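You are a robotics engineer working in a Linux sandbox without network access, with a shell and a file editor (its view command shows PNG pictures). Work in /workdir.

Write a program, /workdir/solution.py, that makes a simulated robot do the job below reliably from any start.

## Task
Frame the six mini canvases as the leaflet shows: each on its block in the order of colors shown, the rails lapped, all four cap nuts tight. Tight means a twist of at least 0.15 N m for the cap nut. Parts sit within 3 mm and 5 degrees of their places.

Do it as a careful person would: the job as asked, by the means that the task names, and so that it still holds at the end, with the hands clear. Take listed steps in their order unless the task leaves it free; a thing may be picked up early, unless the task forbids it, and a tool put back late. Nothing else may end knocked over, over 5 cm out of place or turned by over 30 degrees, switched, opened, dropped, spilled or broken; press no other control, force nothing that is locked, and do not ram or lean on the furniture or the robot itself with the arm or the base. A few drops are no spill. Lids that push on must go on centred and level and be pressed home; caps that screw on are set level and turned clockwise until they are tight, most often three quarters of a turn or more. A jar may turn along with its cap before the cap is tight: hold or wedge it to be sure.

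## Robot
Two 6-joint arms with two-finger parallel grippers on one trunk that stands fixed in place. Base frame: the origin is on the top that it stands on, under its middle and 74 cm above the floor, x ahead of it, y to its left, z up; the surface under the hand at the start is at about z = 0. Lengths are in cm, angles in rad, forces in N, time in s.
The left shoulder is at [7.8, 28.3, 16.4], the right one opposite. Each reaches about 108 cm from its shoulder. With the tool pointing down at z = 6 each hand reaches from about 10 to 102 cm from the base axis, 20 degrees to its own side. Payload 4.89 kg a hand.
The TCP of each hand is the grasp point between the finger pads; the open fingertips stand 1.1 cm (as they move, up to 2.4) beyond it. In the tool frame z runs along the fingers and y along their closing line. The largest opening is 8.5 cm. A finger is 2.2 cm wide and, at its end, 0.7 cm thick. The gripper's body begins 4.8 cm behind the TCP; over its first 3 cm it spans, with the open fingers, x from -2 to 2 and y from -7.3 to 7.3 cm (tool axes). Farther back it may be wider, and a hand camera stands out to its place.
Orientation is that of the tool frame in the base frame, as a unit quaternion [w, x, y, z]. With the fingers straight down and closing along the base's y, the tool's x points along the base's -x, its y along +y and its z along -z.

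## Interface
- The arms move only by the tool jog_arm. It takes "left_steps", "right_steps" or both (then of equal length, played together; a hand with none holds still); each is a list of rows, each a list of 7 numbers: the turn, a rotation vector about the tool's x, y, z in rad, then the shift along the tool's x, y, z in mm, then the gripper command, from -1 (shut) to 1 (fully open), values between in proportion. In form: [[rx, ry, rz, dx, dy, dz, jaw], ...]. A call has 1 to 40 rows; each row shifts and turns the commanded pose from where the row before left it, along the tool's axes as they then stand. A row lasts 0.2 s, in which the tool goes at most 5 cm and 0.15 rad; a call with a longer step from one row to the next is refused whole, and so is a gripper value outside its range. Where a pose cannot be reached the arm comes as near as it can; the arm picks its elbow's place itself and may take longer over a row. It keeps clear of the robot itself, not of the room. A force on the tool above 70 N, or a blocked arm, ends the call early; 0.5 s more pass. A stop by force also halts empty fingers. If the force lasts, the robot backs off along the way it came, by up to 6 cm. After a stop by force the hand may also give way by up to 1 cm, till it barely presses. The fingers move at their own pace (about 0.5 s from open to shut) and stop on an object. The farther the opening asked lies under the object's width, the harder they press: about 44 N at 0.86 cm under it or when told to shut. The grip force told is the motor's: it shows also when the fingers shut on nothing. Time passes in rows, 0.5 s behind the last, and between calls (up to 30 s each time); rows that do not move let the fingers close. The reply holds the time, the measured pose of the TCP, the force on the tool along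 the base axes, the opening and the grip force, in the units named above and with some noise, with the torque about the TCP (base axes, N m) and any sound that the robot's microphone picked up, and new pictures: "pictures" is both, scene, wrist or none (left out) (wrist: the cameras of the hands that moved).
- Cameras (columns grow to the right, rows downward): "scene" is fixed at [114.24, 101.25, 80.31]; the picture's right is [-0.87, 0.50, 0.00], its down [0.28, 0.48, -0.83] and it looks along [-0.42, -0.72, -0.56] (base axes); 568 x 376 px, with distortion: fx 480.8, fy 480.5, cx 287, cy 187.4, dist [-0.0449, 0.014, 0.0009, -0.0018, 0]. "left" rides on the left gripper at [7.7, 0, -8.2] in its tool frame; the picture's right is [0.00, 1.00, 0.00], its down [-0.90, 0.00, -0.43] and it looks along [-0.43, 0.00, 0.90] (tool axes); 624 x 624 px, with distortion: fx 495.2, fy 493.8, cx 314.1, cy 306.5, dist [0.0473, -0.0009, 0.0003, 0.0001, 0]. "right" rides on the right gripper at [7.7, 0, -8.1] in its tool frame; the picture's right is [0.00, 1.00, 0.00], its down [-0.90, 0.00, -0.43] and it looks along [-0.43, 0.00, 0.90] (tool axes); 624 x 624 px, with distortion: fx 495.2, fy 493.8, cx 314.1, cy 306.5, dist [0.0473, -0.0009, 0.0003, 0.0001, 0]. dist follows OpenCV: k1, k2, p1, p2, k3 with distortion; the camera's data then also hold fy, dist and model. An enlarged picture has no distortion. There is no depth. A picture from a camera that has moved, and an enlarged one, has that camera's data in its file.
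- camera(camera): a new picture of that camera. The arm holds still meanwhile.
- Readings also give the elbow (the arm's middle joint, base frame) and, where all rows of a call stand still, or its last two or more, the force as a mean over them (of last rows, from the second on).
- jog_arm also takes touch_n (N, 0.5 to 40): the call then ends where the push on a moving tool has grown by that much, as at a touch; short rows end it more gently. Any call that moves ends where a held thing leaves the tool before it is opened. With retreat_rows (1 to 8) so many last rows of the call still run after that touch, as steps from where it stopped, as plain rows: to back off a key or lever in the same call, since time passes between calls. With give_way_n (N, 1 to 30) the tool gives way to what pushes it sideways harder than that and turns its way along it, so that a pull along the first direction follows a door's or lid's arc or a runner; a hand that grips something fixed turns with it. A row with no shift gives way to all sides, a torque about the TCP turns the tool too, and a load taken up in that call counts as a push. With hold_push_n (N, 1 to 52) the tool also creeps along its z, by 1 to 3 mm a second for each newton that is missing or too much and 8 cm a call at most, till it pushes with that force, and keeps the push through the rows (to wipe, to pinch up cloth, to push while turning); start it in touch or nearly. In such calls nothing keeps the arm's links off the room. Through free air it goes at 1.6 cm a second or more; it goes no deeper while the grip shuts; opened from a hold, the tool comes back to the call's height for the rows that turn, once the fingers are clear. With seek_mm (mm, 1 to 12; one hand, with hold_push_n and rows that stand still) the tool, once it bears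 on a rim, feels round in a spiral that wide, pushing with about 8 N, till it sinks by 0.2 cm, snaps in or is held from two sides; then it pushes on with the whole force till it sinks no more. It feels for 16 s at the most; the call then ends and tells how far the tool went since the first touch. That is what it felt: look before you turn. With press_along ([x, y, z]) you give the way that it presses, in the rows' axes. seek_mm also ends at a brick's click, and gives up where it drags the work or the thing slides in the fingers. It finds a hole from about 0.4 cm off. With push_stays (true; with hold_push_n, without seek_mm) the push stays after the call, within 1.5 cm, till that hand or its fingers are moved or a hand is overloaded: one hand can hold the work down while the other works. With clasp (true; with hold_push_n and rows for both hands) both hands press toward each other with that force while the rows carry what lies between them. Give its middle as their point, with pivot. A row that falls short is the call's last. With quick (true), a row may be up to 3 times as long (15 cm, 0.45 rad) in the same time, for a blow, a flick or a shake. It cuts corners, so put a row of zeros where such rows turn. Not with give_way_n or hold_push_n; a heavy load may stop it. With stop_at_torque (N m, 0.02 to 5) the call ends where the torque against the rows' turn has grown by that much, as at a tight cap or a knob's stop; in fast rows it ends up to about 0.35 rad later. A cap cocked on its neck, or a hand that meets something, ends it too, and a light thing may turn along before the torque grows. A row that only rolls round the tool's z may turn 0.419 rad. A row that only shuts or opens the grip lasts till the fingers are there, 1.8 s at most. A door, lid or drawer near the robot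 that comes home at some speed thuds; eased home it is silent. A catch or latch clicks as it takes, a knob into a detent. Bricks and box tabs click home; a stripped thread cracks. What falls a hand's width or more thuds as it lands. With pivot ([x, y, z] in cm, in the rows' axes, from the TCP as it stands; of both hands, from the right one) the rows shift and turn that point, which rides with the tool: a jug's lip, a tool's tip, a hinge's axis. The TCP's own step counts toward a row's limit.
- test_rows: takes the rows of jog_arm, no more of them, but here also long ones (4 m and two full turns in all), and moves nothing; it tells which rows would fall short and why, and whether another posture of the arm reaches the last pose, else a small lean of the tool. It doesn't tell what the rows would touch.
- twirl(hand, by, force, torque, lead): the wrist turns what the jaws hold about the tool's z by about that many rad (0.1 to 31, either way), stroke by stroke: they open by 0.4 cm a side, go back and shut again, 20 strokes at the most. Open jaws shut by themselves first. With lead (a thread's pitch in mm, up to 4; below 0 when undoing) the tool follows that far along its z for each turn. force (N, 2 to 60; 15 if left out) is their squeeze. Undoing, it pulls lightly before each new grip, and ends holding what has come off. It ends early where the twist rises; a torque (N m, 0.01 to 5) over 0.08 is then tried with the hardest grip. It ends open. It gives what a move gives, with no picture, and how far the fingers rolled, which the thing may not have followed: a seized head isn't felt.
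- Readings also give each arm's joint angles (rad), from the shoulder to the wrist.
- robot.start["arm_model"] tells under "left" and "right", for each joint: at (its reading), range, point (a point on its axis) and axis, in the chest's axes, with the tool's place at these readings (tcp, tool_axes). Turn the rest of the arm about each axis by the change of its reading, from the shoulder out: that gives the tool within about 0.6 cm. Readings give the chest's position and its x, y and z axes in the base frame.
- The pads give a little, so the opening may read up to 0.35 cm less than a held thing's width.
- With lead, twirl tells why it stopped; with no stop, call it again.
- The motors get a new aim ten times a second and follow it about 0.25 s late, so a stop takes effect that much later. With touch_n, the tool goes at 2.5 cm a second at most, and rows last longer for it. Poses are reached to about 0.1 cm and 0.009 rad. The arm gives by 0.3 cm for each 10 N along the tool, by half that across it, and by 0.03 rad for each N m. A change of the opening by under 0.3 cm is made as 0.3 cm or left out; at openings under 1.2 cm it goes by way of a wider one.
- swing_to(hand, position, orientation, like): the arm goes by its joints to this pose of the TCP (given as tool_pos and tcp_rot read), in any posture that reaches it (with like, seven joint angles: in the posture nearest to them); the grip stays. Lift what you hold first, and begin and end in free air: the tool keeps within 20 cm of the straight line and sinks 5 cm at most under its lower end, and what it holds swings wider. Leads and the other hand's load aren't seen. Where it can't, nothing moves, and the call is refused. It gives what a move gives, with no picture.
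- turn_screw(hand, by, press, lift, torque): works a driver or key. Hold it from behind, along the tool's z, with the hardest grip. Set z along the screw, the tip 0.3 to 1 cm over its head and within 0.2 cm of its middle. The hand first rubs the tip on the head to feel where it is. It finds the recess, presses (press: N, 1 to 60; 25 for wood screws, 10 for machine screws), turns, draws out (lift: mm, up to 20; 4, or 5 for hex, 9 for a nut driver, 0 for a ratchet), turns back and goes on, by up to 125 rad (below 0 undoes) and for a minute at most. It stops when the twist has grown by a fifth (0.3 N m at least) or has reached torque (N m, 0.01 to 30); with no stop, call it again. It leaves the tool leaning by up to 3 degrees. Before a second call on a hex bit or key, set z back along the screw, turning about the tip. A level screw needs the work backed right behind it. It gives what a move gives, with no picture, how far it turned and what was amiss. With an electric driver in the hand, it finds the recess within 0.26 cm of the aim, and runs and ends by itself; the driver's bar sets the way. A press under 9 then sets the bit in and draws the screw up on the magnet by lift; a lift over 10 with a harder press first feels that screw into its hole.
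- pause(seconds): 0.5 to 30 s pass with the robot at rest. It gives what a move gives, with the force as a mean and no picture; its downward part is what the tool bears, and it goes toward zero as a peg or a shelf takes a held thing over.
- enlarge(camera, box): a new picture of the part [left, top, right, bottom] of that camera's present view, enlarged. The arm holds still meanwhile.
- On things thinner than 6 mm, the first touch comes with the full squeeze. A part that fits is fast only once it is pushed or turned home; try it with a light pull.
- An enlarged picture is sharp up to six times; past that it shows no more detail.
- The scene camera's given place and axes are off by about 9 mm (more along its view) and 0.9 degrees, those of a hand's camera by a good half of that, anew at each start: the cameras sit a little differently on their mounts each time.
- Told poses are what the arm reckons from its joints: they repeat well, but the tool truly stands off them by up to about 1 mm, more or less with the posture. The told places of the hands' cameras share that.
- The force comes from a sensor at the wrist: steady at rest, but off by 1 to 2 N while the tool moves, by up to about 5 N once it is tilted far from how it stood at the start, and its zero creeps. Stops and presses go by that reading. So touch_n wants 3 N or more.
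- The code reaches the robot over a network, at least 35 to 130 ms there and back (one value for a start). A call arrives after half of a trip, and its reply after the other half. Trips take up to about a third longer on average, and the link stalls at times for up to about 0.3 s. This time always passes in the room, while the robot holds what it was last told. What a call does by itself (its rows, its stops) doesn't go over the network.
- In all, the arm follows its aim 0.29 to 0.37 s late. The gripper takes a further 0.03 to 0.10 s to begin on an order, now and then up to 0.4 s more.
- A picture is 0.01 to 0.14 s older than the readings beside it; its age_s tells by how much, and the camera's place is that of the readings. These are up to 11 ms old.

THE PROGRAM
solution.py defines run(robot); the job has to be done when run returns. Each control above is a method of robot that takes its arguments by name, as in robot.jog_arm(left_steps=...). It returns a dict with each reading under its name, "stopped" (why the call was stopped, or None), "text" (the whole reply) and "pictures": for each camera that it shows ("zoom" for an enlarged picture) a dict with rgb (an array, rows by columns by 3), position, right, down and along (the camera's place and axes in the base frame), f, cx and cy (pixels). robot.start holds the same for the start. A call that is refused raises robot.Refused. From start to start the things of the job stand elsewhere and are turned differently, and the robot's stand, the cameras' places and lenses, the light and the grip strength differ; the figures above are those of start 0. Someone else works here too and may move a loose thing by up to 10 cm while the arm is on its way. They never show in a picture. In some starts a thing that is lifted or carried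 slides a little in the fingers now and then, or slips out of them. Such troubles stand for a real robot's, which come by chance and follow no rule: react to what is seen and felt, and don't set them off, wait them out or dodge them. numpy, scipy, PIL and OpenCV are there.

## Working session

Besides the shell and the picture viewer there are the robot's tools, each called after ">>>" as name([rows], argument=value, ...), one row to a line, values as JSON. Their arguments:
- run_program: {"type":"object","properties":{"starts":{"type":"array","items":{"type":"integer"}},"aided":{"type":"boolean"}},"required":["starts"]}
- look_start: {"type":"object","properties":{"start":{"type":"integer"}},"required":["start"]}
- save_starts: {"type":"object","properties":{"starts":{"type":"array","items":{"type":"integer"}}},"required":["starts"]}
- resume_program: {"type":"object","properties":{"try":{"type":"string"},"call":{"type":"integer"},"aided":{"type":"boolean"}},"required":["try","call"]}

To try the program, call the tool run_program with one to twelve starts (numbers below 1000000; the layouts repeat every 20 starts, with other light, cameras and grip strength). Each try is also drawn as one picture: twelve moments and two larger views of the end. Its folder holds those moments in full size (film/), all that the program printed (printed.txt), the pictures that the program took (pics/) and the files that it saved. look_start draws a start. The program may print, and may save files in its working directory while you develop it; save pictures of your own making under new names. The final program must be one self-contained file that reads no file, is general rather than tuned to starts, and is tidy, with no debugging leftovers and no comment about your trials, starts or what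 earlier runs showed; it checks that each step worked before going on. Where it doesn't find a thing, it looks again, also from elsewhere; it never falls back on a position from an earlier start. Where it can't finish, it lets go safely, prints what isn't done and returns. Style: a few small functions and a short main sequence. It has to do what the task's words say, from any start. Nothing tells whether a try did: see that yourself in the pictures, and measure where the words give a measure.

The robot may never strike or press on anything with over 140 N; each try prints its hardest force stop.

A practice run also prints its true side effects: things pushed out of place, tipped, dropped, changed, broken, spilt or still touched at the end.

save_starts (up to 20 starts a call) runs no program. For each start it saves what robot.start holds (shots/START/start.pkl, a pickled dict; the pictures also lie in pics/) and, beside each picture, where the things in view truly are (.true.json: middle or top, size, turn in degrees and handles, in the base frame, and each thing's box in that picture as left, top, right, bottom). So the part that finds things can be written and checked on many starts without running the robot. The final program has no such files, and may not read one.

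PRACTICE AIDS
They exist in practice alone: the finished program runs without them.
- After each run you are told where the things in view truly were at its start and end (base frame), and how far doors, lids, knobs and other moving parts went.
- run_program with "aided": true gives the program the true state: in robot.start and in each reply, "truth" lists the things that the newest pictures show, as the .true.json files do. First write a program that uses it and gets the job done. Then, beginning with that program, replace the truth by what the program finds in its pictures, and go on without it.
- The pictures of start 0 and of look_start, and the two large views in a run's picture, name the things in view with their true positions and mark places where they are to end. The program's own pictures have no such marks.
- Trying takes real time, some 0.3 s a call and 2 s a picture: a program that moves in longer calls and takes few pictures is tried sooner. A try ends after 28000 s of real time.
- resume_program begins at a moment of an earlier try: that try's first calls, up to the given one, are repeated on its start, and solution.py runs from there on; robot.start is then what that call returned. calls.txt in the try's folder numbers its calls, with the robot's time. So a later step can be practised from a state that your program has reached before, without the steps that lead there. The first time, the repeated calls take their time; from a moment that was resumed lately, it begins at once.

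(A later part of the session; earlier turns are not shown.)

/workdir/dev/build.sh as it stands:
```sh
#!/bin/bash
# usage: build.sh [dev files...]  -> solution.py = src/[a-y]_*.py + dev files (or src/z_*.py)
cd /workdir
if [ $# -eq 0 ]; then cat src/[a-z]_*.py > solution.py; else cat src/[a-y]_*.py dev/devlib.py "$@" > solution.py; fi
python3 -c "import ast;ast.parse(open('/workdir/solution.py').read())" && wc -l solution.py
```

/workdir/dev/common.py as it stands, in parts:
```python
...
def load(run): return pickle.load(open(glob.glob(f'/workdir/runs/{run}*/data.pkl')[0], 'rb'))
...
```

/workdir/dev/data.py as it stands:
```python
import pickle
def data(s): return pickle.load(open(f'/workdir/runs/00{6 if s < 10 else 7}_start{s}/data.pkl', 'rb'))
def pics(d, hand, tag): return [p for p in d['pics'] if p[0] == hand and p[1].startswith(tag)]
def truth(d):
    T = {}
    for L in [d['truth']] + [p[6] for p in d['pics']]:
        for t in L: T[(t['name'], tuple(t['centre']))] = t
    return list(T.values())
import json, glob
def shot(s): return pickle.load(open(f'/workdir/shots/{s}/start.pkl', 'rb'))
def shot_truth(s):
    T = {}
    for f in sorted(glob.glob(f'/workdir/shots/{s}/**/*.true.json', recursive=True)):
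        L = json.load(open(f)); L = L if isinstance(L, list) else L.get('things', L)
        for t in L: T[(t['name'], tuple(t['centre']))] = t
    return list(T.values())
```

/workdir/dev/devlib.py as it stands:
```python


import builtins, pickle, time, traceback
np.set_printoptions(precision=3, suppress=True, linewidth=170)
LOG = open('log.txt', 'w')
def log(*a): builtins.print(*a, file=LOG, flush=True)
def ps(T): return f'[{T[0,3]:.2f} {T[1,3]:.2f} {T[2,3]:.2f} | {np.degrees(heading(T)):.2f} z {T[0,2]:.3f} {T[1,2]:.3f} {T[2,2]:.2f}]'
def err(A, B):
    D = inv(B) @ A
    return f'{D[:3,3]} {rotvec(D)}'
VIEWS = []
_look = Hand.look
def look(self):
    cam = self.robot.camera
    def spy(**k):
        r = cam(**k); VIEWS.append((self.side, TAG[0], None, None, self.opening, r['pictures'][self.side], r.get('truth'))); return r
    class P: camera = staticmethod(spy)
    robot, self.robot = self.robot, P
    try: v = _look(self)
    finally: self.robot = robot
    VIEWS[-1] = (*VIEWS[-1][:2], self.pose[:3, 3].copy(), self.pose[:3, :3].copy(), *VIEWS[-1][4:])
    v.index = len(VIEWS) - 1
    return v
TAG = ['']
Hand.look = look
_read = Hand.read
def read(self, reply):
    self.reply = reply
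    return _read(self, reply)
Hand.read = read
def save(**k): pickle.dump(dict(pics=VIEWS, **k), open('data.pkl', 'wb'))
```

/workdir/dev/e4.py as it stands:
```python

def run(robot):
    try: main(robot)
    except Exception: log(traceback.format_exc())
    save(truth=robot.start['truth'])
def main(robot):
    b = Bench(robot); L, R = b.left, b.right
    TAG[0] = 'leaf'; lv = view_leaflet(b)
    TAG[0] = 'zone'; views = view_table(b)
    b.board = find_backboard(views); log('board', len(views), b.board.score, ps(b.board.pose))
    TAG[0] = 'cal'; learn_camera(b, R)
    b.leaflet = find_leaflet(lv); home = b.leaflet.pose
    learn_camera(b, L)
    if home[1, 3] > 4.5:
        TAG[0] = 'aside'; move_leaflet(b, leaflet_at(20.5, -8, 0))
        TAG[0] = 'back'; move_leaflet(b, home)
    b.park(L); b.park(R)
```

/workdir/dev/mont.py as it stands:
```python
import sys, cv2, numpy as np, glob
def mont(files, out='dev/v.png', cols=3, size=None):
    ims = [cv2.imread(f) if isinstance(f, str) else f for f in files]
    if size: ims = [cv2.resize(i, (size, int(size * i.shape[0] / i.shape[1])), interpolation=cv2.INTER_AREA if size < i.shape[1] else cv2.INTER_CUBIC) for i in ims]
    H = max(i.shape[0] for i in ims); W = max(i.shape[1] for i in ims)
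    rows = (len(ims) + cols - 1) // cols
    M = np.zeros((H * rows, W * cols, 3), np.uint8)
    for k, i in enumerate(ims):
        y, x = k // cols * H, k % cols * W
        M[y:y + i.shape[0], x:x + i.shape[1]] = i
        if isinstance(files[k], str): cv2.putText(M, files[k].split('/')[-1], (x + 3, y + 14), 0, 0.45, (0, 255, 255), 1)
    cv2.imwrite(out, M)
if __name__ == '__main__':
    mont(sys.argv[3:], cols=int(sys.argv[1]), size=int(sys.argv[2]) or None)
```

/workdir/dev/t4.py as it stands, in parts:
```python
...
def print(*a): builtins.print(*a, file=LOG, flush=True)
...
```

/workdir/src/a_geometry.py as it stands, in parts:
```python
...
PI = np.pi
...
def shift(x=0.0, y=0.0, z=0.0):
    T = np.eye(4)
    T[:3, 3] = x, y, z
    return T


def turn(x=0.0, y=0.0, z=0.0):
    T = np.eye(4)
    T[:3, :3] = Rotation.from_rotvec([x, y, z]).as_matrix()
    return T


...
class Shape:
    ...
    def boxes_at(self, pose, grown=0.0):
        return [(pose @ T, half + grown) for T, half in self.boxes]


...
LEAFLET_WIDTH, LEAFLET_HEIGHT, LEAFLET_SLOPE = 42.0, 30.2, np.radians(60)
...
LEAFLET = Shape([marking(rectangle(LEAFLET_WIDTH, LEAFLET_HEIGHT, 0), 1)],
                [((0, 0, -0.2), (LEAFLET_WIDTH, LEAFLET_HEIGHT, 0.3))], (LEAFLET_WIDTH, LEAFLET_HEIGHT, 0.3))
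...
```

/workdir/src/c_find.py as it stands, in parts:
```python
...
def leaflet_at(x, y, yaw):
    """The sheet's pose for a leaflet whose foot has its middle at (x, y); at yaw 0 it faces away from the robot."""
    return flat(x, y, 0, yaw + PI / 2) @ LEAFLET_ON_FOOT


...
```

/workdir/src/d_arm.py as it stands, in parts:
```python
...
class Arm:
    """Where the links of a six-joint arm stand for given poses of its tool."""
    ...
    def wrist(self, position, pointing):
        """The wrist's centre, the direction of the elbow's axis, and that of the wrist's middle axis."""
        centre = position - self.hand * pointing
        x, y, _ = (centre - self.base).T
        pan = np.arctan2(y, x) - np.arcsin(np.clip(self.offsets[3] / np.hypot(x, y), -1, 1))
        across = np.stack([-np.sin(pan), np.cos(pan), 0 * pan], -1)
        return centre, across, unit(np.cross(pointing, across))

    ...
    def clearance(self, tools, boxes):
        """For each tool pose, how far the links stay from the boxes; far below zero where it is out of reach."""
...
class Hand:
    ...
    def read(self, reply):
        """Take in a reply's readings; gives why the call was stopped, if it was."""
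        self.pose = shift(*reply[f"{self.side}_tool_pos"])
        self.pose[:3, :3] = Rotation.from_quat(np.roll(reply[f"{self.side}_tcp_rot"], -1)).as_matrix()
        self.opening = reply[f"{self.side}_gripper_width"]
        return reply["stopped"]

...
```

View /workdir/runs/018_start21/film.png

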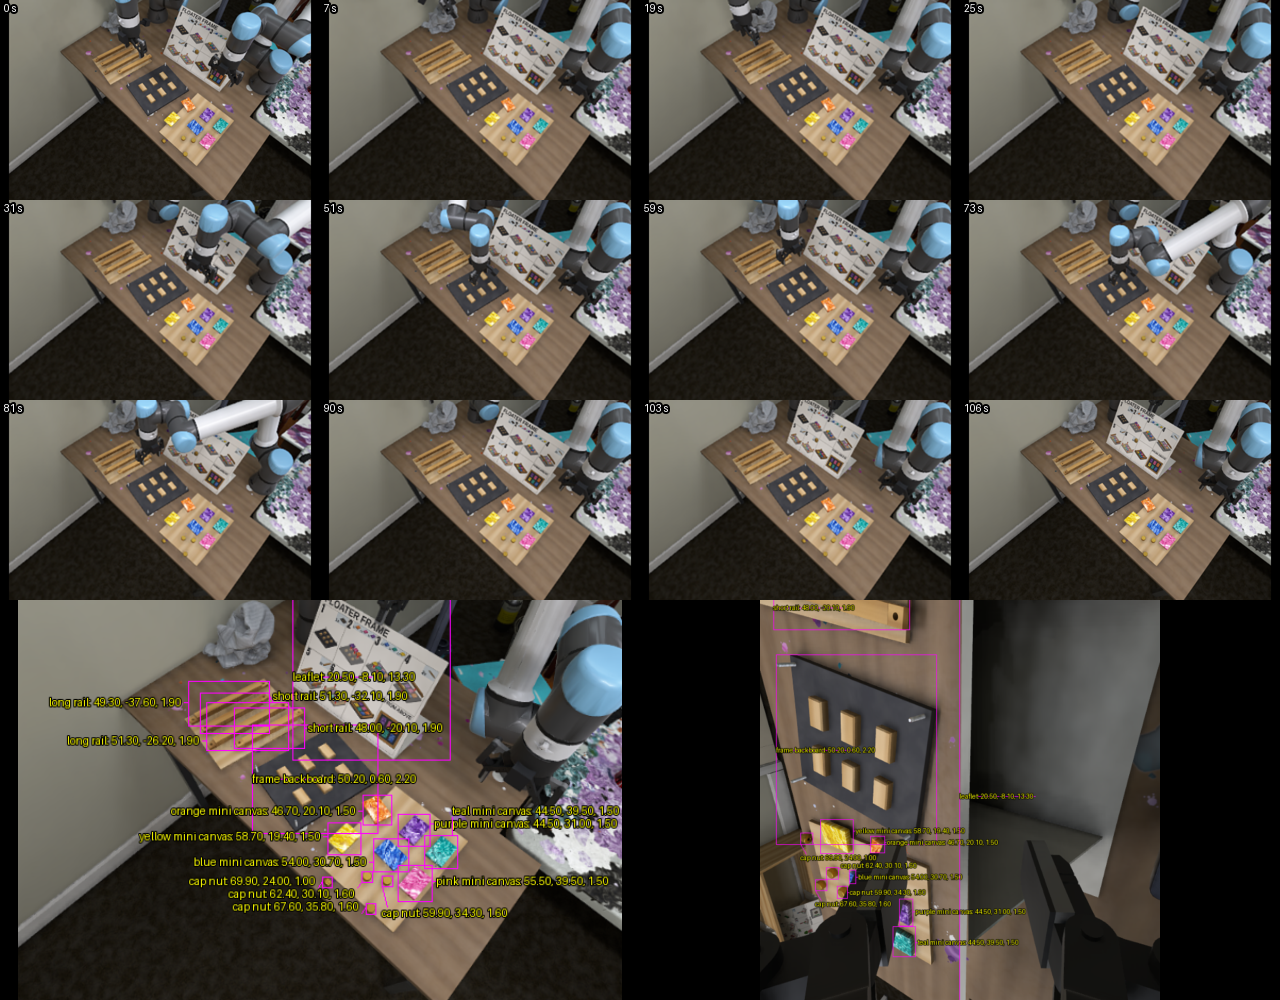

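```bash
cd /workdir/dev && cat > t1.py <<'E'
from common import *
st=shot(1); a=Arm(st['arm_model']['right'], st['chest position'])
def links(a,tools):
        self=a
        centre, across, middle = self.wrist(tools[:, :3, 3], tools[:, :3, 2])
        wrist_2 = centre - self.link * middle
        span = wrist_2 - self.offsets[3] * across - self.base
        reach = np.linalg.norm(span, axis=1, keepdims=True)
        along = (self.upper ** 2 - self.fore ** 2 + reach ** 2) / (2 * reach)
        elbow = (along * span + np.sqrt(np.maximum(self.upper ** 2 - along ** 2, 0)) * np.cross(span, across)) / reach
        s, e, w, _ = self.base + self.offsets[:, None, None] * across
        return dict(sh=s[0],el_up=(s+elbow)[0],el=(e+elbow)[0],w1=(w+span)[0],w2=wrist_2[0],c=centre[0])
edge = shift(0, LEAFLET_HEIGHT / 2 - 0.6, -0.15) @ turn(x=PI / 2)
for pl in ((20.5,-8,0),(20.5,6.7,0),(24,11,-.23)):
  for back in (0,8,11):
    T=leaflet_at(*pl)@edge@shift(z=-back)
    print(pl,back,T[:3,3].round(0),{k:v.round(0).tolist() for k,v in links(a,T[None]).items()}, a.clearance(T[None],LEAFLET.boxes_at(leaflet_at(*pl))))
E
python3 t1.py; python3 mont.py 3 620 ../shots/1/pics/*scene.png ../shots/9/pics/*scene.png ../runs/018_start21/pics/*right.png 2>/dev/null; python3 - <<'E'
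from common import *
ims=[cv2.cvtColor(load(r)['pics'][0][5]['rgb'],cv2.COLOR_RGB2BGR) for r in ('018_start21','018_start29','018_start22')]
ims+=[cv2.cvtColor(shot(s)['pictures']['scene']['rgb'],cv2.COLOR_RGB2BGR) for s in (1,9,2)]
mont(ims,'v.png',3)
E
```

```text
(20.5, -8, 0) 0 [15. -8. 26.] {'sh': [-7.0, -38.0, 16.0], 'el_up': [-12.0, -53.0, 56.0], 'el': [0.0, -57.0, 56.0], 'w1': [12.0, -21.0, 45.0], 'w2': [0.0, -17.0, 45.0], 'c': [3.0, -8.0, 47.0]} [3.2]
(20.5, -8, 0) 8 [11. -8. 33.] {'sh': [-8.0, -39.0, 16.0], 'el_up': [-11.0, -56.0, 55.0], 'el': [2.0, -59.0, 55.0], 'w1': [10.0, -20.0, 53.0], 'w2': [-3.0, -18.0, 53.0], 'c': [-1.0, -8.0, 54.0]} [11.2]
(20.5, -8, 0) 11 [10. -8. 35.] {'sh': [-8.0, -40.0, 16.0], 'el_up': [-10.0, -57.0, 55.0], 'el': [3.0, -59.0, 55.0], 'w1': [9.0, -20.0, 56.0], 'w2': [-4.0, -18.0, 56.0], 'c': [-2.0, -8.0, 56.0]} [-99.]
(20.5, 6.7, 0) 0 [15.  7. 26.] {'sh': [-7.0, -39.0, 16.0], 'el_up': [-7.0, -39.0, 59.0], 'el': [5.0, -42.0, 59.0], 'w1': [13.0, -6.0, 46.0], 'w2': [1.0, -3.0, 46.0], 'c': [3.0, 7.0, 47.0]} [3.2]
(20.5, 6.7, 0) 8 [11.  7. 33.] {'sh': [-8.0, -40.0, 16.0], 'el_up': [-8.0, -42.0, 59.0], 'el': [5.0, -43.0, 59.0], 'w1': [10.0, -5.0, 53.0], 'w2': [-2.0, -3.0, 53.0], 'c': [-1.0, 7.0, 54.0]} [-99.]
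(20.5, 6.7, 0) 11 [10.  7. 35.] {'sh': [-8.0, -41.0, 16.0], 'el_up': [-8.0, -42.0, 59.0], 'el': [5.0, -43.0, 59.0], 'w1': [9.0, -5.0, 56.0], 'w2': [-3.0, -3.0, 56.0], 'c': [-2.0, 7.0, 56.0]} [-99.]
(24, 11, -0.23) 0 [19. 12. 26.] {'sh': [-7.0, -39.0, 16.0], 'el_up': [-5.0, -31.0, 58.0], 'el': [7.0, -34.0, 58.0], 'w1': [17.0, 2.0, 47.0], 'w2': [5.0, 5.0, 47.0], 'c': [7.0, 15.0, 47.0]} [-99.]
(24, 11, -0.23) 8 [15. 13. 33.] {'sh': [-8.0, -39.0, 16.0], 'el_up': [-6.0, -32.0, 58.0], 'el': [7.0, -35.0, 58.0], 'w1': [14.0, 4.0, 54.0], 'w2': [1.0, 6.0, 54.0], 'c': [3.0, 16.0, 54.0]} [-99.]
(24, 11, -0.23) 11 [14. 13. 35.] {'sh': [-8.0, -40.0, 16.0], 'el_up': [-6.0, -32.0, 58.0], 'el': [7.0, -34.0, 58.0], 'w1': [13.0, 4.0, 57.0], 'w2': [0.0, 6.0, 57.0], 'c': [2.0, 16.0, 56.0]} [-99.]
```

View /workdir/dev/v.png

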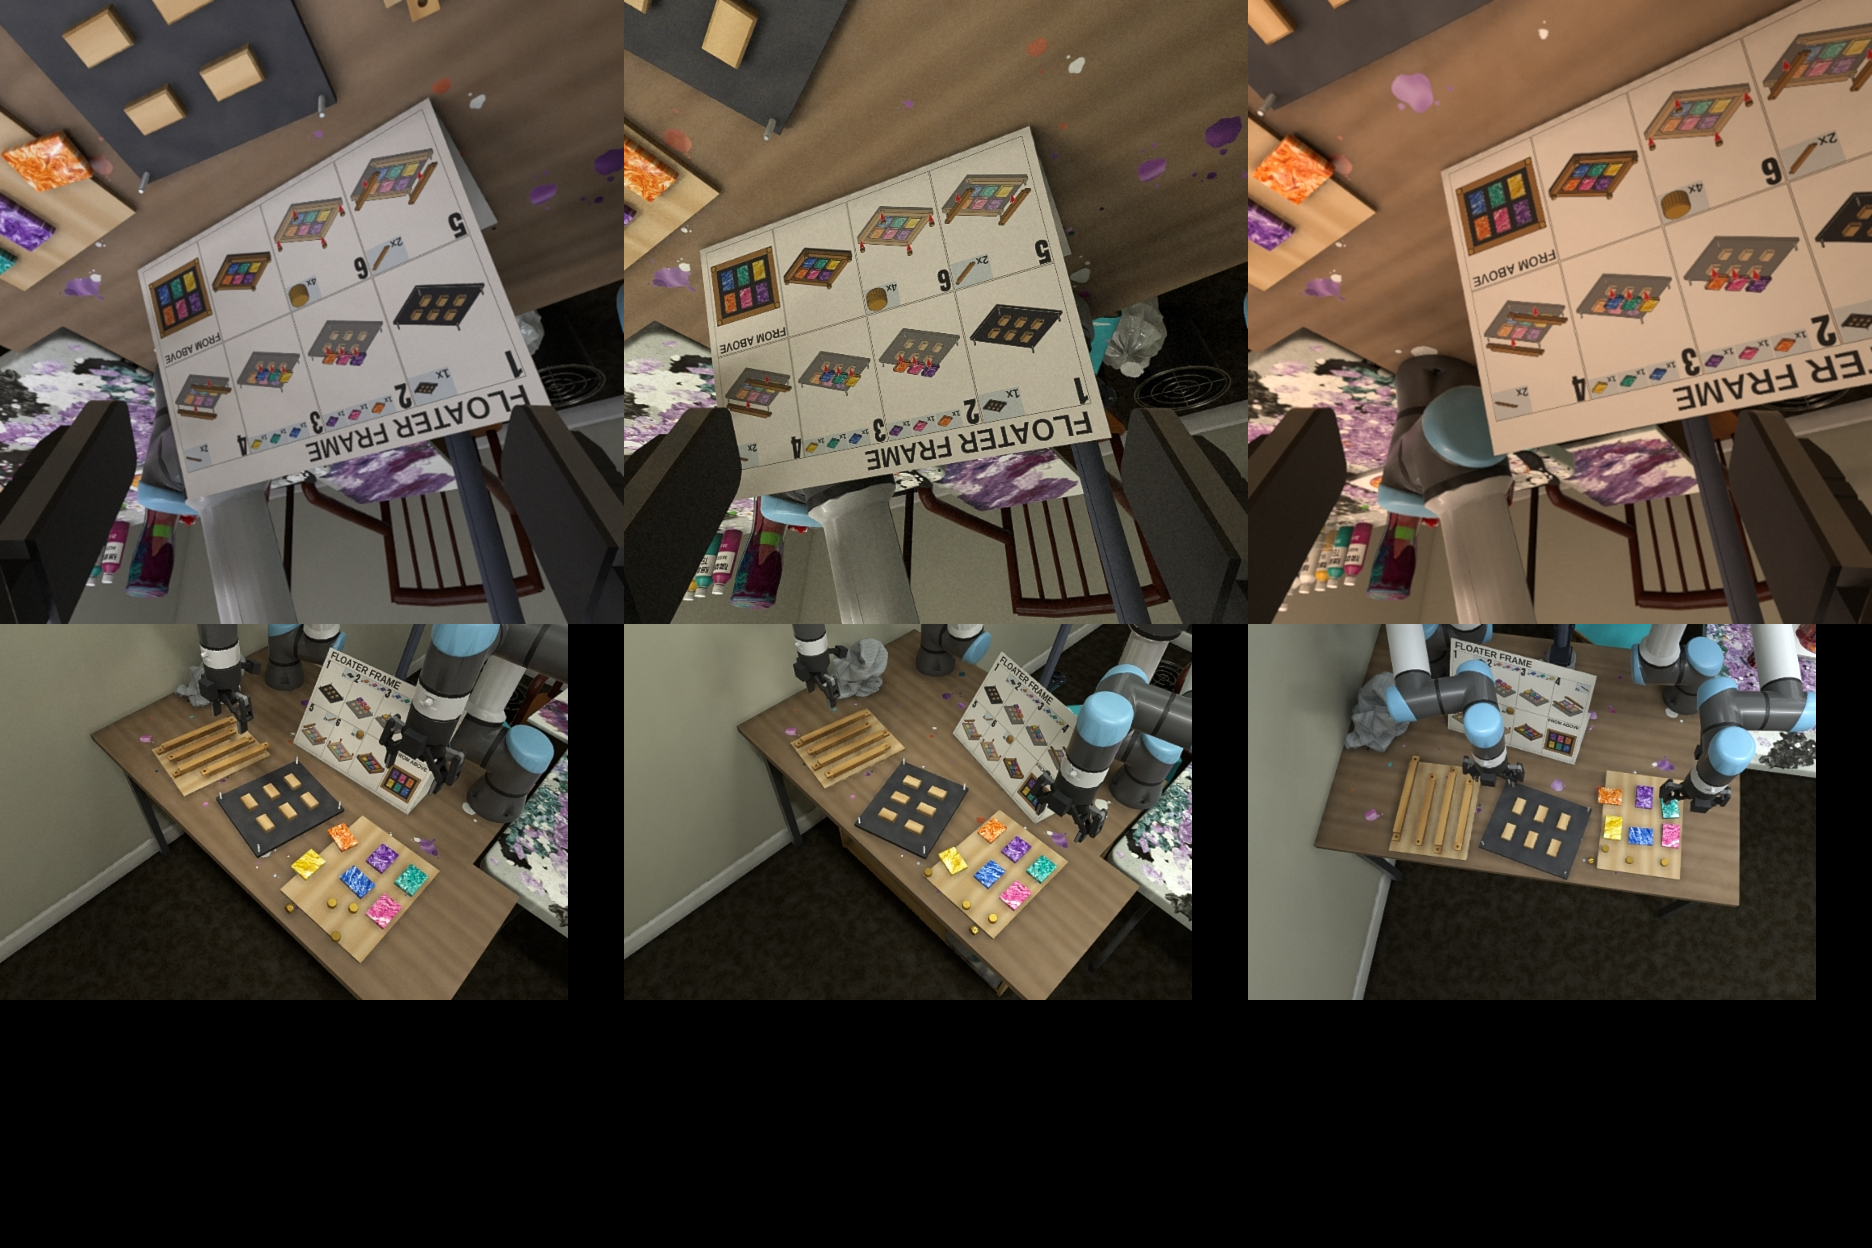

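```bash
cd /workdir
python3 - <<'E'
s=open('dev/e4.py').read()
s=s.replace("home[1, 3] > 4.5","False")
open('dev/e4.py','w').write(s)
E
dev/build.sh dev/e4.py
```

```text
1031 solution.py
```

>>> run_program(starts=[30,31,32,33,35,36,37,39], aided=true)

```text
start 30: the program ran to its end; ended at 88 s after 55 calls; force stops 0; side effects: none; picture: runs/019_start30/film.png
truly, at the start (base frame, cm): frame backboard middle [54.7, 1.4, 2.2], turned 92.0 degrees; long rail middle [48.3, -38.8, 1.9], turned 7.0 degrees; short rail middle [54.0, -32.9, 1.9], turned -177.0 degrees; long rail middle [52.7, -27.2, 1.9], turned -177.0 degrees; short rail middle [46.0, -21.2, 1.9], turned 171.0 degrees; purple mini canvas middle [44.5, 31.0, 1.5], turned 90.0 degrees; pink mini canvas middle [55.5, 39.5, 1.5], turned 90.0 degrees; orange mini canvas middle [49.4, 21.6, 1.5], turned 92.0 degrees; yellow mini canvas middle [66.1, 22.6, 1.5], turned -98.0 degrees; teal mini canvas middle [44.5, 39.5, 1.5], turned 90.0 degrees; blue mini canvas middle [59.2, 30.8, 1.5], turned -172.0 degrees; cap nut middle [67.2, 33.5, 1.6], turned 139.0 degrees; cap nut middle [52.6, 31.3, 1.6], turned 54.0 degrees; cap nut middle [56.7, 17.4, 1.0], turned -175.0 degrees; cap nut middle [64.5, 39.7, 1.6], turned 90.0 degrees; parts board middle [52.5, 31.0, 0.5], turned 90.0 degrees
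truly, at the end (base frame, cm): frame backboard middle [54.7, 1.4, 2.2], turned 92.0 degrees; long rail middle [48.3, -38.8, 1.9], turned 7.0 degrees; short rail middle [54.0, -32.9, 1.9], turned -177.0 degrees; long rail middle [52.7, -27.2, 1.9], turned -177.0 degrees; short rail middle [46.0, -21.2, 1.9], turned 171.0 degrees; purple mini canvas middle [44.5, 31.0, 1.5], turned 90.0 degrees; pink mini canvas middle [55.5, 39.5, 1.5], turned 90.0 degrees; orange mini canvas middle [49.4, 21.6, 1.5], turned 92.0 degrees; yellow mini canvas middle [66.1, 22.6, 1.5], turned -98.0 degrees; teal mini canvas middle [44.5, 39.5, 1.5], turned 90.0 degrees; blue mini canvas middle [59.2, 30.8, 1.5], turned -172.0 degrees; cap nut middle [67.2, 33.5, 1.6], turned 139.0 degrees; cap nut middle [52.6, 31.3, 1.6], turned 54.0 degrees; cap nut middle [56.7, 17.4, 1.0], turned -175.0 degrees; cap nut middle [64.5, 39.7, 1.6], turned 90.0 degrees; paint-stained t-shirt middle [29.0, -53.5, 5.4], its own corners (two of the hem, then the upper outer ends) [[26.9, -62.9, 0.2], [27.3, -59.2, 0.1], [36.8, -63.4, 2.1], [30.6, -63.0, 0.2]], the middle of its top edge [28.9, -48.6, 9.9], 12% lying open

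start 31: the program ran to its end; ended at 89 s after 57 calls; force stops 0; side effects: none; picture: runs/019_start31/film.png
truly, at the start (base frame, cm): frame backboard middle [56.6, 0.2, 2.2], turned -103.0 degrees; long rail middle [53.9, -39.7, 1.9], turned -176.0 degrees; short rail middle [54.4, -33.9, 1.9], turned -176.0 degrees; long rail middle [51.4, -28.5, 1.9], turned 175.0 degrees; short rail middle [53.5, -22.3, 1.9], turned -176.0 degrees; purple mini canvas middle [44.5, 31.0, 1.5], turned 90.0 degrees; pink mini canvas middle [57.9, 39.1, 1.5], turned -106.0 degrees; orange mini canvas middle [44.5, 22.5, 1.5], turned 90.0 degrees; yellow mini canvas middle [53.9, 23.1, 1.5], turned -105.0 degrees; teal mini canvas middle [44.5, 39.5, 1.5], turned 90.0 degrees; blue mini canvas middle [55.5, 31.0, 1.5], turned 90.0 degrees; cap nut middle [50.9, 36.7, 1.6], turned -52.0 degrees; cap nut middle [62.3, 32.5, 1.6], turned 88.0 degrees; cap nut middle [65.8, 37.3, 1.6], turned -41.0 degrees; cap nut middle [69.8, 19.7, 1.0], turned -90.0 degrees; leaflet middle [20.6, 11.6, 13.3], turned 87.0 degrees
truly, at the end (base frame, cm): frame backboard middle [56.6, 0.2, 2.2], turned -103.0 degrees; long rail middle [53.9, -39.7, 1.9], turned -176.0 degrees; short rail middle [54.4, -33.9, 1.9], turned -176.0 degrees; long rail middle [51.4, -28.5, 1.9], turned 175.0 degrees; short rail middle [53.5, -22.3, 1.9], turned -176.0 degrees; purple mini canvas middle [44.5, 31.0, 1.5], turned 90.0 degrees; pink mini canvas middle [57.9, 39.1, 1.5], turned -106.0 degrees; orange mini canvas middle [44.5, 22.5, 1.5], turned 90.0 degrees; yellow mini canvas middle [53.9, 23.1, 1.5], turned -105.0 degrees; teal mini canvas middle [44.5, 39.5, 1.5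], turned 90.0 degrees; blue mini canvas middle [55.5, 31.0, 1.5], turned 90.0 degrees; cap nut middle [50.9, 36.7, 1.6], turned -52.0 degrees; cap nut middle [62.3, 32.5, 1.6], turned 88.0 degrees; cap nut middle [65.8, 37.3, 1.6], turned -41.0 degrees; cap nut middle [69.8, 19.7, 1.0], turned -90.0 degrees; paint-stained t-shirt middle [29.0, -53.5, 5.4], its own corners (two of the hem, then the upper outer ends) [[26.9, -62.9, 0.2], [27.3, -59.2, 0.1], [36.8, -63.3, 2.1], [30.6, -63.0, 0.2]], the middle of its top edge [28.9, -48.6, 9.9], 12% lying open

start 32: the program ran to its end; ended at 88 s after 57 calls; force stops 0; side effects: none; picture: runs/019_start32/film.png
truly, at the start (base frame, cm): frame backboard middle [51.1, 1.0, 2.2], turned 78.0 degrees; long rail middle [53.0, -38.3, 1.9], turned -179.0 degrees; short rail middle [59.5, -31.4, 1.9], turned -172.0 degrees; long rail middle [52.8, -26.7, 1.9], turned -179.0 degrees; short rail middle [53.6, -20.9, 1.9], turned -179.0 degrees; purple mini canvas middle [44.5, 31.0, 1.5], turned 90.0 degrees; pink mini canvas middle [55.5, 39.5, 1.5], turned 90.0 degrees; orange mini canvas middle [44.5, 22.5, 1.5], turned 90.0 degrees; yellow mini canvas middle [55.5, 22.5, 1.5], turned 90.0 degrees; teal mini canvas middle [44.5, 39.5, 1.5], turned 90.0 degrees; blue mini canvas middle [55.5, 31.0, 1.5], turned 90.0 degrees; cap nut middle [61.2, 33.7, 1.6], turned 88.0 degrees; cap nut middle [64.9, 32.1, 1.6], turned 62.0 degrees; cap nut middle [67.3, 23.1, 1.6], turned -159.0 degrees; cap nut middle [70.0, 40.1, 1.0], turned -88.0 degrees; parts board middle [52.5, 31.0, 0.5], turned 90.0 degrees
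truly, at the end (base frame, cm): frame backboard middle [51.1, 1.0, 2.2], turned 78.0 degrees; long rail middle [53.0, -38.3, 1.9], turned -179.0 degrees; short rail middle [59.5, -31.4, 1.9], turned -172.0 degrees; long rail middle [52.8, -26.7, 1.9], turned -179.0 degrees; short rail middle [53.6, -20.9, 1.9], turned -179.0 degrees; purple mini canvas middle [44.5, 31.0, 1.5], turned 90.0 degrees; pink mini canvas middle [55.5, 39.5, 1.5], turned 90.0 degrees; orange mini canvas middle [44.5, 22.5, 1.5], turned 90.0 degrees; yellow mini canvas middle [55.5, 22.5, 1.5], turned 90.0 degrees; teal mini canvas middle [44.5, 39.5, 1.5], turned 90.0 degrees; blue mini canvas middle [55.5, 31.0, 1.5], turned 90.0 degrees; cap nut middle [61.2, 33.7, 1.6], turned 88.0 degrees; cap nut middle [64.9, 32.1, 1.6], turned 62.0 degrees; cap nut middle [67.3, 23.1, 1.6], turned -159.0 degrees; cap nut middle [70.0, 40.1, 1.0], turned -88.0 degrees; paint-stained t-shirt middle [29.0, -53.5, 5.4], its own corners (two of the hem, then the upper outer ends) [[26.9, -62.9, 0.2], [27.3, -59.2, 0.1], [36.8, -63.4, 2.1], [30.6, -63.0, 0.2]], the middle of its top edge [28.9, -48.6, 9.9], 12% lying open

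start 33: the program ran to its end; ended at 91 s after 55 calls; force stops 0; side effects: none; picture: runs/019_start33/film.png
truly, at the start (base frame, cm): frame backboard middle [55.2, 5.2, 2.2], turned 92.0 degrees; long rail middle [51.8, -34.9, 1.9], turned 1.0 degrees; short rail middle [59.0, -26.4, 1.9], turned 180.0 degrees; long rail middle [58.0, -20.6, 1.9], turned 180.0 degrees; short rail middle [59.0, -14.8, 1.9], turned 180.0 degrees; purple mini canvas middle [49.6, 37.6, 1.5], turned 85.0 degrees; pink mini canvas middle [60.5, 44.5, 1.5], turned 90.0 degrees; orange mini canvas middle [49.8, 28.5, 1.5], turned -174.0 degrees; yellow mini canvas middle [59.5, 24.9, 1.5], turned 178.0 degrees; teal mini canvas middle [50.4, 46.3, 1.5], turned 15.0 degrees; blue mini canvas middle [60.5, 36.0, 1.5], turned 90.0 degrees; cap nut middle [66.9, 26.8, 1.6], turned -11.0 degrees; cap nut middle [69.0, 46.8, 1.6], turned -10.0 degrees; cap nut middle [72.8, 26.9, 1.6], turned -1.0 degrees; cap nut middle [69.7, 38.7, 1.6], turned 171.0 degrees; parts board middle [58.0, -23.5, 0.5], turned 90.0 degrees
truly, at the end (base frame, cm): frame backboard middle [55.2, 5.2, 2.2], turned 92.0 degrees; long rail middle [51.8, -34.9, 1.9], turned 1.0 degrees; short rail middle [59.0, -26.4, 1.9], turned 180.0 degrees; long rail middle [58.0, -20.6, 1.9], turned 180.0 degrees; short rail middle [59.0, -14.8, 1.9], turned 180.0 degrees; purple mini canvas middle [49.6, 37.6, 1.5], turned 85.0 degrees; pink mini canvas middle [60.5, 44.5, 1.5], turned 90.0 degrees; orange mini canvas middle [49.8, 28.5, 1.5], turned -174.0 degrees; yellow mini canvas middle [59.5, 24.9, 1.5], turned 178.0 degrees; teal mini canvas middle [50.4, 46.3, 1.5], turned 15.0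 degrees; blue mini canvas middle [60.5, 36.0, 1.5], turned 90.0 degrees; cap nut middle [66.9, 26.8, 1.6], turned -11.0 degrees; cap nut middle [69.0, 46.8, 1.6], turned -10.0 degrees; cap nut middle [72.8, 26.9, 1.6], turned -1.0 degrees; cap nut middle [69.7, 38.7, 1.6], turned 171.0 degrees; paint-stained t-shirt middle [34.0, -48.5, 5.4], its own corners (two of the hem, then the upper outer ends) [[31.9, -57.9, 0.2], [32.3, -54.2, 0.1], [41.8, -58.4, 2.1], [35.6, -58.0, 0.2]], the middle of its top edge [33.9, -43.6, 9.9], 12% lying open

start 35: the program ran to its end; ended at 92 s after 57 calls; force stops 0; side effects: none; picture: runs/019_start35/film.png
truly, at the start (base frame, cm): frame backboard middle [50.4, 1.2, 2.2], turned 91.0 degrees; long rail middle [55.7, -39.9, 1.9], turned 177.0 degrees; short rail middle [57.0, -34.1, 1.9], turned 177.0 degrees; long rail middle [49.1, -27.6, 1.9], turned -10.0 degrees; short rail middle [60.2, -21.8, 1.9], turned 178.0 degrees; purple mini canvas middle [44.5, 31.0, 1.5], turned 90.0 degrees; pink mini canvas middle [55.1, 41.5, 1.5], turned 56.0 degrees; orange mini canvas middle [50.2, 22.2, 1.5], turned -171.0 degrees; yellow mini canvas middle [57.9, 22.7, 1.5], turned 3.0 degrees; teal mini canvas middle [44.5, 39.5, 1.5], turned 90.0 degrees; blue mini canvas middle [55.5, 31.0, 1.5], turned 90.0 degrees; cap nut middle [67.1, 17.2, 1.0], turned 178.0 degrees; cap nut middle [66.0, 26.3, 1.6], turned -100.0 degrees; cap nut middle [62.1, 32.6, 1.6], turned 48.0 degrees; cap nut middle [64.5, 39.7, 1.6], turned 90.0 degrees; parts board middle [52.5, 31.0, 0.5], turned 90.0 degrees
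truly, at the end (base frame, cm): frame backboard middle [50.4, 1.2, 2.2], turned 91.0 degrees; long rail middle [55.7, -39.9, 1.9], turned 177.0 degrees; short rail middle [57.0, -34.1, 1.9], turned 177.0 degrees; long rail middle [49.1, -27.6, 1.9], turned -10.0 degrees; short rail middle [60.2, -21.8, 1.9], turned 178.0 degrees; purple mini canvas middle [44.5, 31.0, 1.5], turned 90.0 degrees; pink mini canvas middle [55.1, 41.5, 1.5], turned 56.0 degrees; orange mini canvas middle [50.2, 22.2, 1.5], turned -171.0 degrees; yellow mini canvas middle [57.9, 22.7, 1.5], turned 3.0 degrees; teal mini canvas middle [44.5, 39.5, 1.5], turned 90.0 degrees; blue mini canvas middle [55.5, 31.0, 1.5], turned 90.0 degrees; cap nut middle [67.1, 17.2, 1.0], turned 178.0 degrees; cap nut middle [66.0, 26.3, 1.6], turned -100.0 degrees; cap nut middle [62.1, 32.6, 1.6], turned 48.0 degrees; cap nut middle [64.5, 39.7, 1.6], turned 90.0 degrees; paint-stained t-shirt middle [29.0, -53.5, 5.4], its own corners (two of the hem, then the upper outer ends) [[26.9, -62.9, 0.2], [27.3, -59.2, 0.1], [36.8, -63.4, 2.1], [30.6, -63.0, 0.2]], the middle of its top edge [28.9, -48.6, 9.9], 12% lying open

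start 36: the program ran to its end; ended at 89 s after 57 calls; force stops 0; side effects: none; picture: runs/019_start36/film.png
truly, at the start (base frame, cm): frame backboard middle [49.0, -0.4, 2.2], turned -83.0 degrees; long rail middle [50.5, -39.6, 1.9], turned 171.0 degrees; short rail middle [52.4, -34.0, 1.9], turned 171.0 degrees; long rail middle [52.3, -28.1, 1.9], turned 171.0 degrees; short rail middle [54.2, -22.5, 1.9], turned 171.0 degrees; purple mini canvas middle [44.5, 31.0, 1.5], turned 90.0 degrees; pink mini canvas middle [64.9, 37.1, 1.5], turned 47.0 degrees; orange mini canvas middle [44.5, 22.5, 1.5], turned 90.0 degrees; yellow mini canvas middle [54.5, 18.5, 1.4], turned -90.0 degrees; teal mini canvas middle [47.2, 40.6, 1.5], turned -99.0 degrees; blue mini canvas middle [55.5, 31.0, 1.5], turned 90.0 degrees; cap nut middle [61.0, 22.9, 1.6], turned -113.0 degrees; cap nut middle [60.4, 17.1, 1.0], turned -5.0 degrees; cap nut middle [70.0, 30.9, 1.0], turned -83.0 degrees; cap nut middle [57.1, 25.0, 1.6], turned 163.0 degrees; parts board middle [52.5, 31.0, 0.5], turned 90.0 degrees
truly, at the end (base frame, cm): frame backboard middle [49.0, -0.4, 2.2], turned -83.0 degrees; long rail middle [50.5, -39.6, 1.9], turned 171.0 degrees; short rail middle [52.4, -34.0, 1.9], turned 171.0 degrees; long rail middle [52.3, -28.1, 1.9], turned 171.0 degrees; short rail middle [54.2, -22.5, 1.9], turned 171.0 degrees; purple mini canvas middle [44.5, 31.0, 1.5], turned 90.0 degrees; pink mini canvas middle [64.9, 37.1, 1.5], turned 47.0 degrees; orange mini canvas middle [44.5, 22.5, 1.5], turned 90.0 degrees; yellow mini canvas middle [54.5, 18.5, 1.4], turned -90.0 degrees; teal mini canvas middle [47.2, 40.6, 1.5], turned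 -99.0 degrees; blue mini canvas middle [55.5, 31.0, 1.5], turned 90.0 degrees; cap nut middle [61.0, 22.9, 1.6], turned -113.0 degrees; cap nut middle [60.4, 17.1, 1.0], turned -5.0 degrees; cap nut middle [70.0, 30.9, 1.0], turned -83.0 degrees; cap nut middle [57.1, 25.0, 1.6], turned 163.0 degrees; paint-stained t-shirt middle [29.0, -53.5, 5.4], its own corners (two of the hem, then the upper outer ends) [[26.9, -62.9, 0.2], [27.3, -59.2, 0.1], [36.8, -63.4, 2.1], [30.6, -63.0, 0.2]], the middle of its top edge [28.9, -48.6, 9.9], 12% lying open

start 37: the program ran to its end; ended at 93 s after 57 calls; force stops 0; side effects: none; picture: runs/019_start37/film.png
truly, at the start (base frame, cm): frame backboard middle [50.3, -0.7, 2.2], turned 88.0 degrees; long rail middle [49.5, -38.6, 1.9], turned 173.0 degrees; short rail middle [54.5, -34.0, 1.9], turned -179.0 degrees; long rail middle [50.9, -27.1, 1.9], turned 173.0 degrees; short rail middle [47.3, -20.2, 1.9], turned -7.0 degrees; purple mini canvas middle [44.5, 31.0, 1.5], turned 90.0 degrees; pink mini canvas middle [53.6, 39.4, 1.5], turned -98.0 degrees; orange mini canvas middle [45.9, 19.8, 1.5], turned -172.0 degrees; yellow mini canvas middle [56.7, 20.2, 1.5], turned -48.0 degrees; teal mini canvas middle [44.5, 39.5, 1.5], turned 90.0 degrees; blue mini canvas middle [57.4, 30.4, 1.5], turned -172.0 degrees; cap nut middle [69.8, 32.8, 1.0], turned -94.0 degrees; cap nut middle [64.5, 28.1, 1.6], turned 90.0 degrees; cap nut middle [66.6, 18.1, 1.2], turned -53.0 degrees; cap nut middle [66.0, 38.7, 1.6], turned -75.0 degrees; parts board middle [52.5, 31.0, 0.5], turned 90.0 degrees
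truly, at the end (base frame, cm): frame backboard middle [50.3, -0.7, 2.2], turned 88.0 degrees; long rail middle [49.5, -38.6, 1.9], turned 173.0 degrees; short rail middle [54.5, -34.0, 1.9], turned -179.0 degrees; long rail middle [50.9, -27.1, 1.9], turned 173.0 degrees; short rail middle [47.3, -20.2, 1.9], turned -7.0 degrees; purple mini canvas middle [44.5, 31.0, 1.5], turned 90.0 degrees; pink mini canvas middle [53.6, 39.4, 1.5], turned -98.0 degrees; orange mini canvas middle [45.9, 19.8, 1.5], turned -172.0 degrees; yellow mini canvas middle [56.7, 20.2, 1.5], turned -48.0 degrees; teal mini canvas middle [44.5, 39.5, 1.5], turned 90.0 degrees; blue mini canvas middle [57.4, 30.4, 1.5], turned -172.0 degrees; cap nut middle [69.8, 32.8, 1.0], turned -94.0 degrees; cap nut middle [64.5, 28.1, 1.6], turned 90.0 degrees; cap nut middle [66.6, 18.1, 1.2], turned -53.0 degrees; cap nut middle [66.0, 38.7, 1.6], turned -75.0 degrees; paint-stained t-shirt middle [29.0, -53.5, 5.4], its own corners (two of the hem, then the upper outer ends) [[26.9, -62.9, 0.2], [27.3, -59.2, 0.1], [36.8, -63.4, 2.1], [30.6, -63.0, 0.2]], the middle of its top edge [28.9, -48.6, 9.9], 12% lying open

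start 39: the program ran to its end; ended at 87 s after 55 calls; force stops 0; side effects: none; picture: runs/019_start39/film.png
truly, at the start (base frame, cm): frame backboard middle [46.8, 2.7, 2.2], turned 93.0 degrees; long rail middle [56.0, -39.2, 1.9], turned -167.0 degrees; short rail middle [55.7, -33.3, 1.9], turned -167.0 degrees; long rail middle [55.0, -27.2, 1.9], turned -175.0 degrees; short rail middle [54.3, -20.8, 1.9], turned 8.0 degrees; purple mini canvas middle [44.5, 31.0, 1.5], turned 90.0 degrees; pink mini canvas middle [59.5, 41.7, 1.5], turned 22.0 degrees; orange mini canvas middle [44.5, 22.5, 1.5], turned 90.0 degrees; yellow mini canvas middle [55.5, 22.5, 1.5], turned 90.0 degrees; teal mini canvas middle [44.5, 39.5, 1.5], turned 90.0 degrees; blue mini canvas middle [55.5, 31.0, 1.5], turned 90.0 degrees; cap nut middle [66.9, 20.7, 1.6], turned 41.0 degrees; cap nut middle [61.9, 26.6, 1.6], turned 69.0 degrees; cap nut middle [62.6, 33.5, 1.6], turned -98.0 degrees; cap nut middle [69.9, 38.9, 1.0], turned -94.0 degrees; parts board middle [52.5, 31.0, 0.5], turned 90.0 degrees
truly, at the end (base frame, cm): frame backboard middle [46.8, 2.7, 2.2], turned 93.0 degrees; long rail middle [56.0, -39.2, 1.9], turned -167.0 degrees; short rail middle [55.7, -33.3, 1.9], turned -167.0 degrees; long rail middle [55.0, -27.2, 1.9], turned -175.0 degrees; short rail middle [54.3, -20.8, 1.9], turned 8.0 degrees; purple mini canvas middle [44.5, 31.0, 1.5], turned 90.0 degrees; pink mini canvas middle [59.5, 41.7, 1.5], turned 22.0 degrees; orange mini canvas middle [44.5, 22.5, 1.5], turned 90.0 degrees; yellow mini canvas middle [55.5, 22.5, 1.5], turned 90.0 degrees; teal mini canvas middle [44.5, 39.5, 1.5], turned 90.0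 degrees; blue mini canvas middle [55.5, 31.0, 1.5], turned 90.0 degrees; cap nut middle [66.9, 20.7, 1.6], turned 41.0 degrees; cap nut middle [61.9, 26.6, 1.6], turned 69.0 degrees; cap nut middle [62.6, 33.5, 1.6], turned -98.0 degrees; cap nut middle [69.9, 38.9, 1.0], turned -94.0 degrees; paint-stained t-shirt middle [29.0, -53.5, 5.4], its own corners (two of the hem, then the upper outer ends) [[26.9, -62.9, 0.2], [27.3, -59.2, 0.1], [36.8, -63.4, 2.1], [30.6, -63.0, 0.2]], the middle of its top edge [28.9, -48.6, 9.9], 12% lying open
```

```bash
cd /workdir && for d in runs/019*; do echo $d $(grep -v "^cal" $d/log.txt | cut -c1-60) $(grep "^cal" $d/log.txt | cut -d' ' -f3); done
```

```text
runs/019_start30 leaflet 0.88 [18.93 9.26 0.00 | 88.11 z 0.000 -0.000 1.00] board 11 0.73528177743221 [54.99 1.60 -0.00 | 92.09 z 0.000 0.27 0.19
runs/019_start31 leaflet 0.73 [20.56 11.51 -0.00 | 85.97 z -0.000 0.000 1.00] board 12 0.6184743033162193 [56.82 0.11 0.00 | 77.15 z 0.000 0.32 0.29
runs/019_start32 leaflet 0.88 [19.54 -4.60 0.00 | 98.30 z 0.000 -0.000 1.00] board 12 0.642558213333292 [50.85 0.60 -0.00 | 77.65 z 0.000 0.16 0.21
runs/019_start33 leaflet 0.81 [24.25 7.87 0.00 | 103.78 z 0.000 -0.000 1.00] board 11 0.613212694769918 [55.68 4.90 0.00 | 92.19 z 0.000 0.27 0.20
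runs/019_start35 leaflet 0.87 [24.30 1.00 -0.00 | 87.94 z -0.000 -0.000 1.00] board 12 0.49149827593867895 [49.77 1.00 -0.00 | 91.22 z 0.0 0.24 0.21
runs/019_start36 leaflet 0.98 [21.35 1.28 0.00 | 97.87 z 0.000 -0.000 1.00] board 12 0.7689867896476482 [49.09 -0.31 0.00 | 96.95 z 0.00 0.19 0.20
runs/019_start37 leaflet 0.86 [18.61 -1.60 -0.00 | 81.57 z 0.000 0.000 1.00] board 12 0.5343376100924536 [50.67 -1.42 -0.00 | 87.24 z -0. 0.29 0.29
runs/019_start39 leaflet 0.96 [19.67 -4.48 0.00 | 85.79 z 0.000 0.000 1.00] board 11 0.6473158565681689 [47.39 2.24 -0.00 | 92.88 z -0.0 0.19 0.26
```

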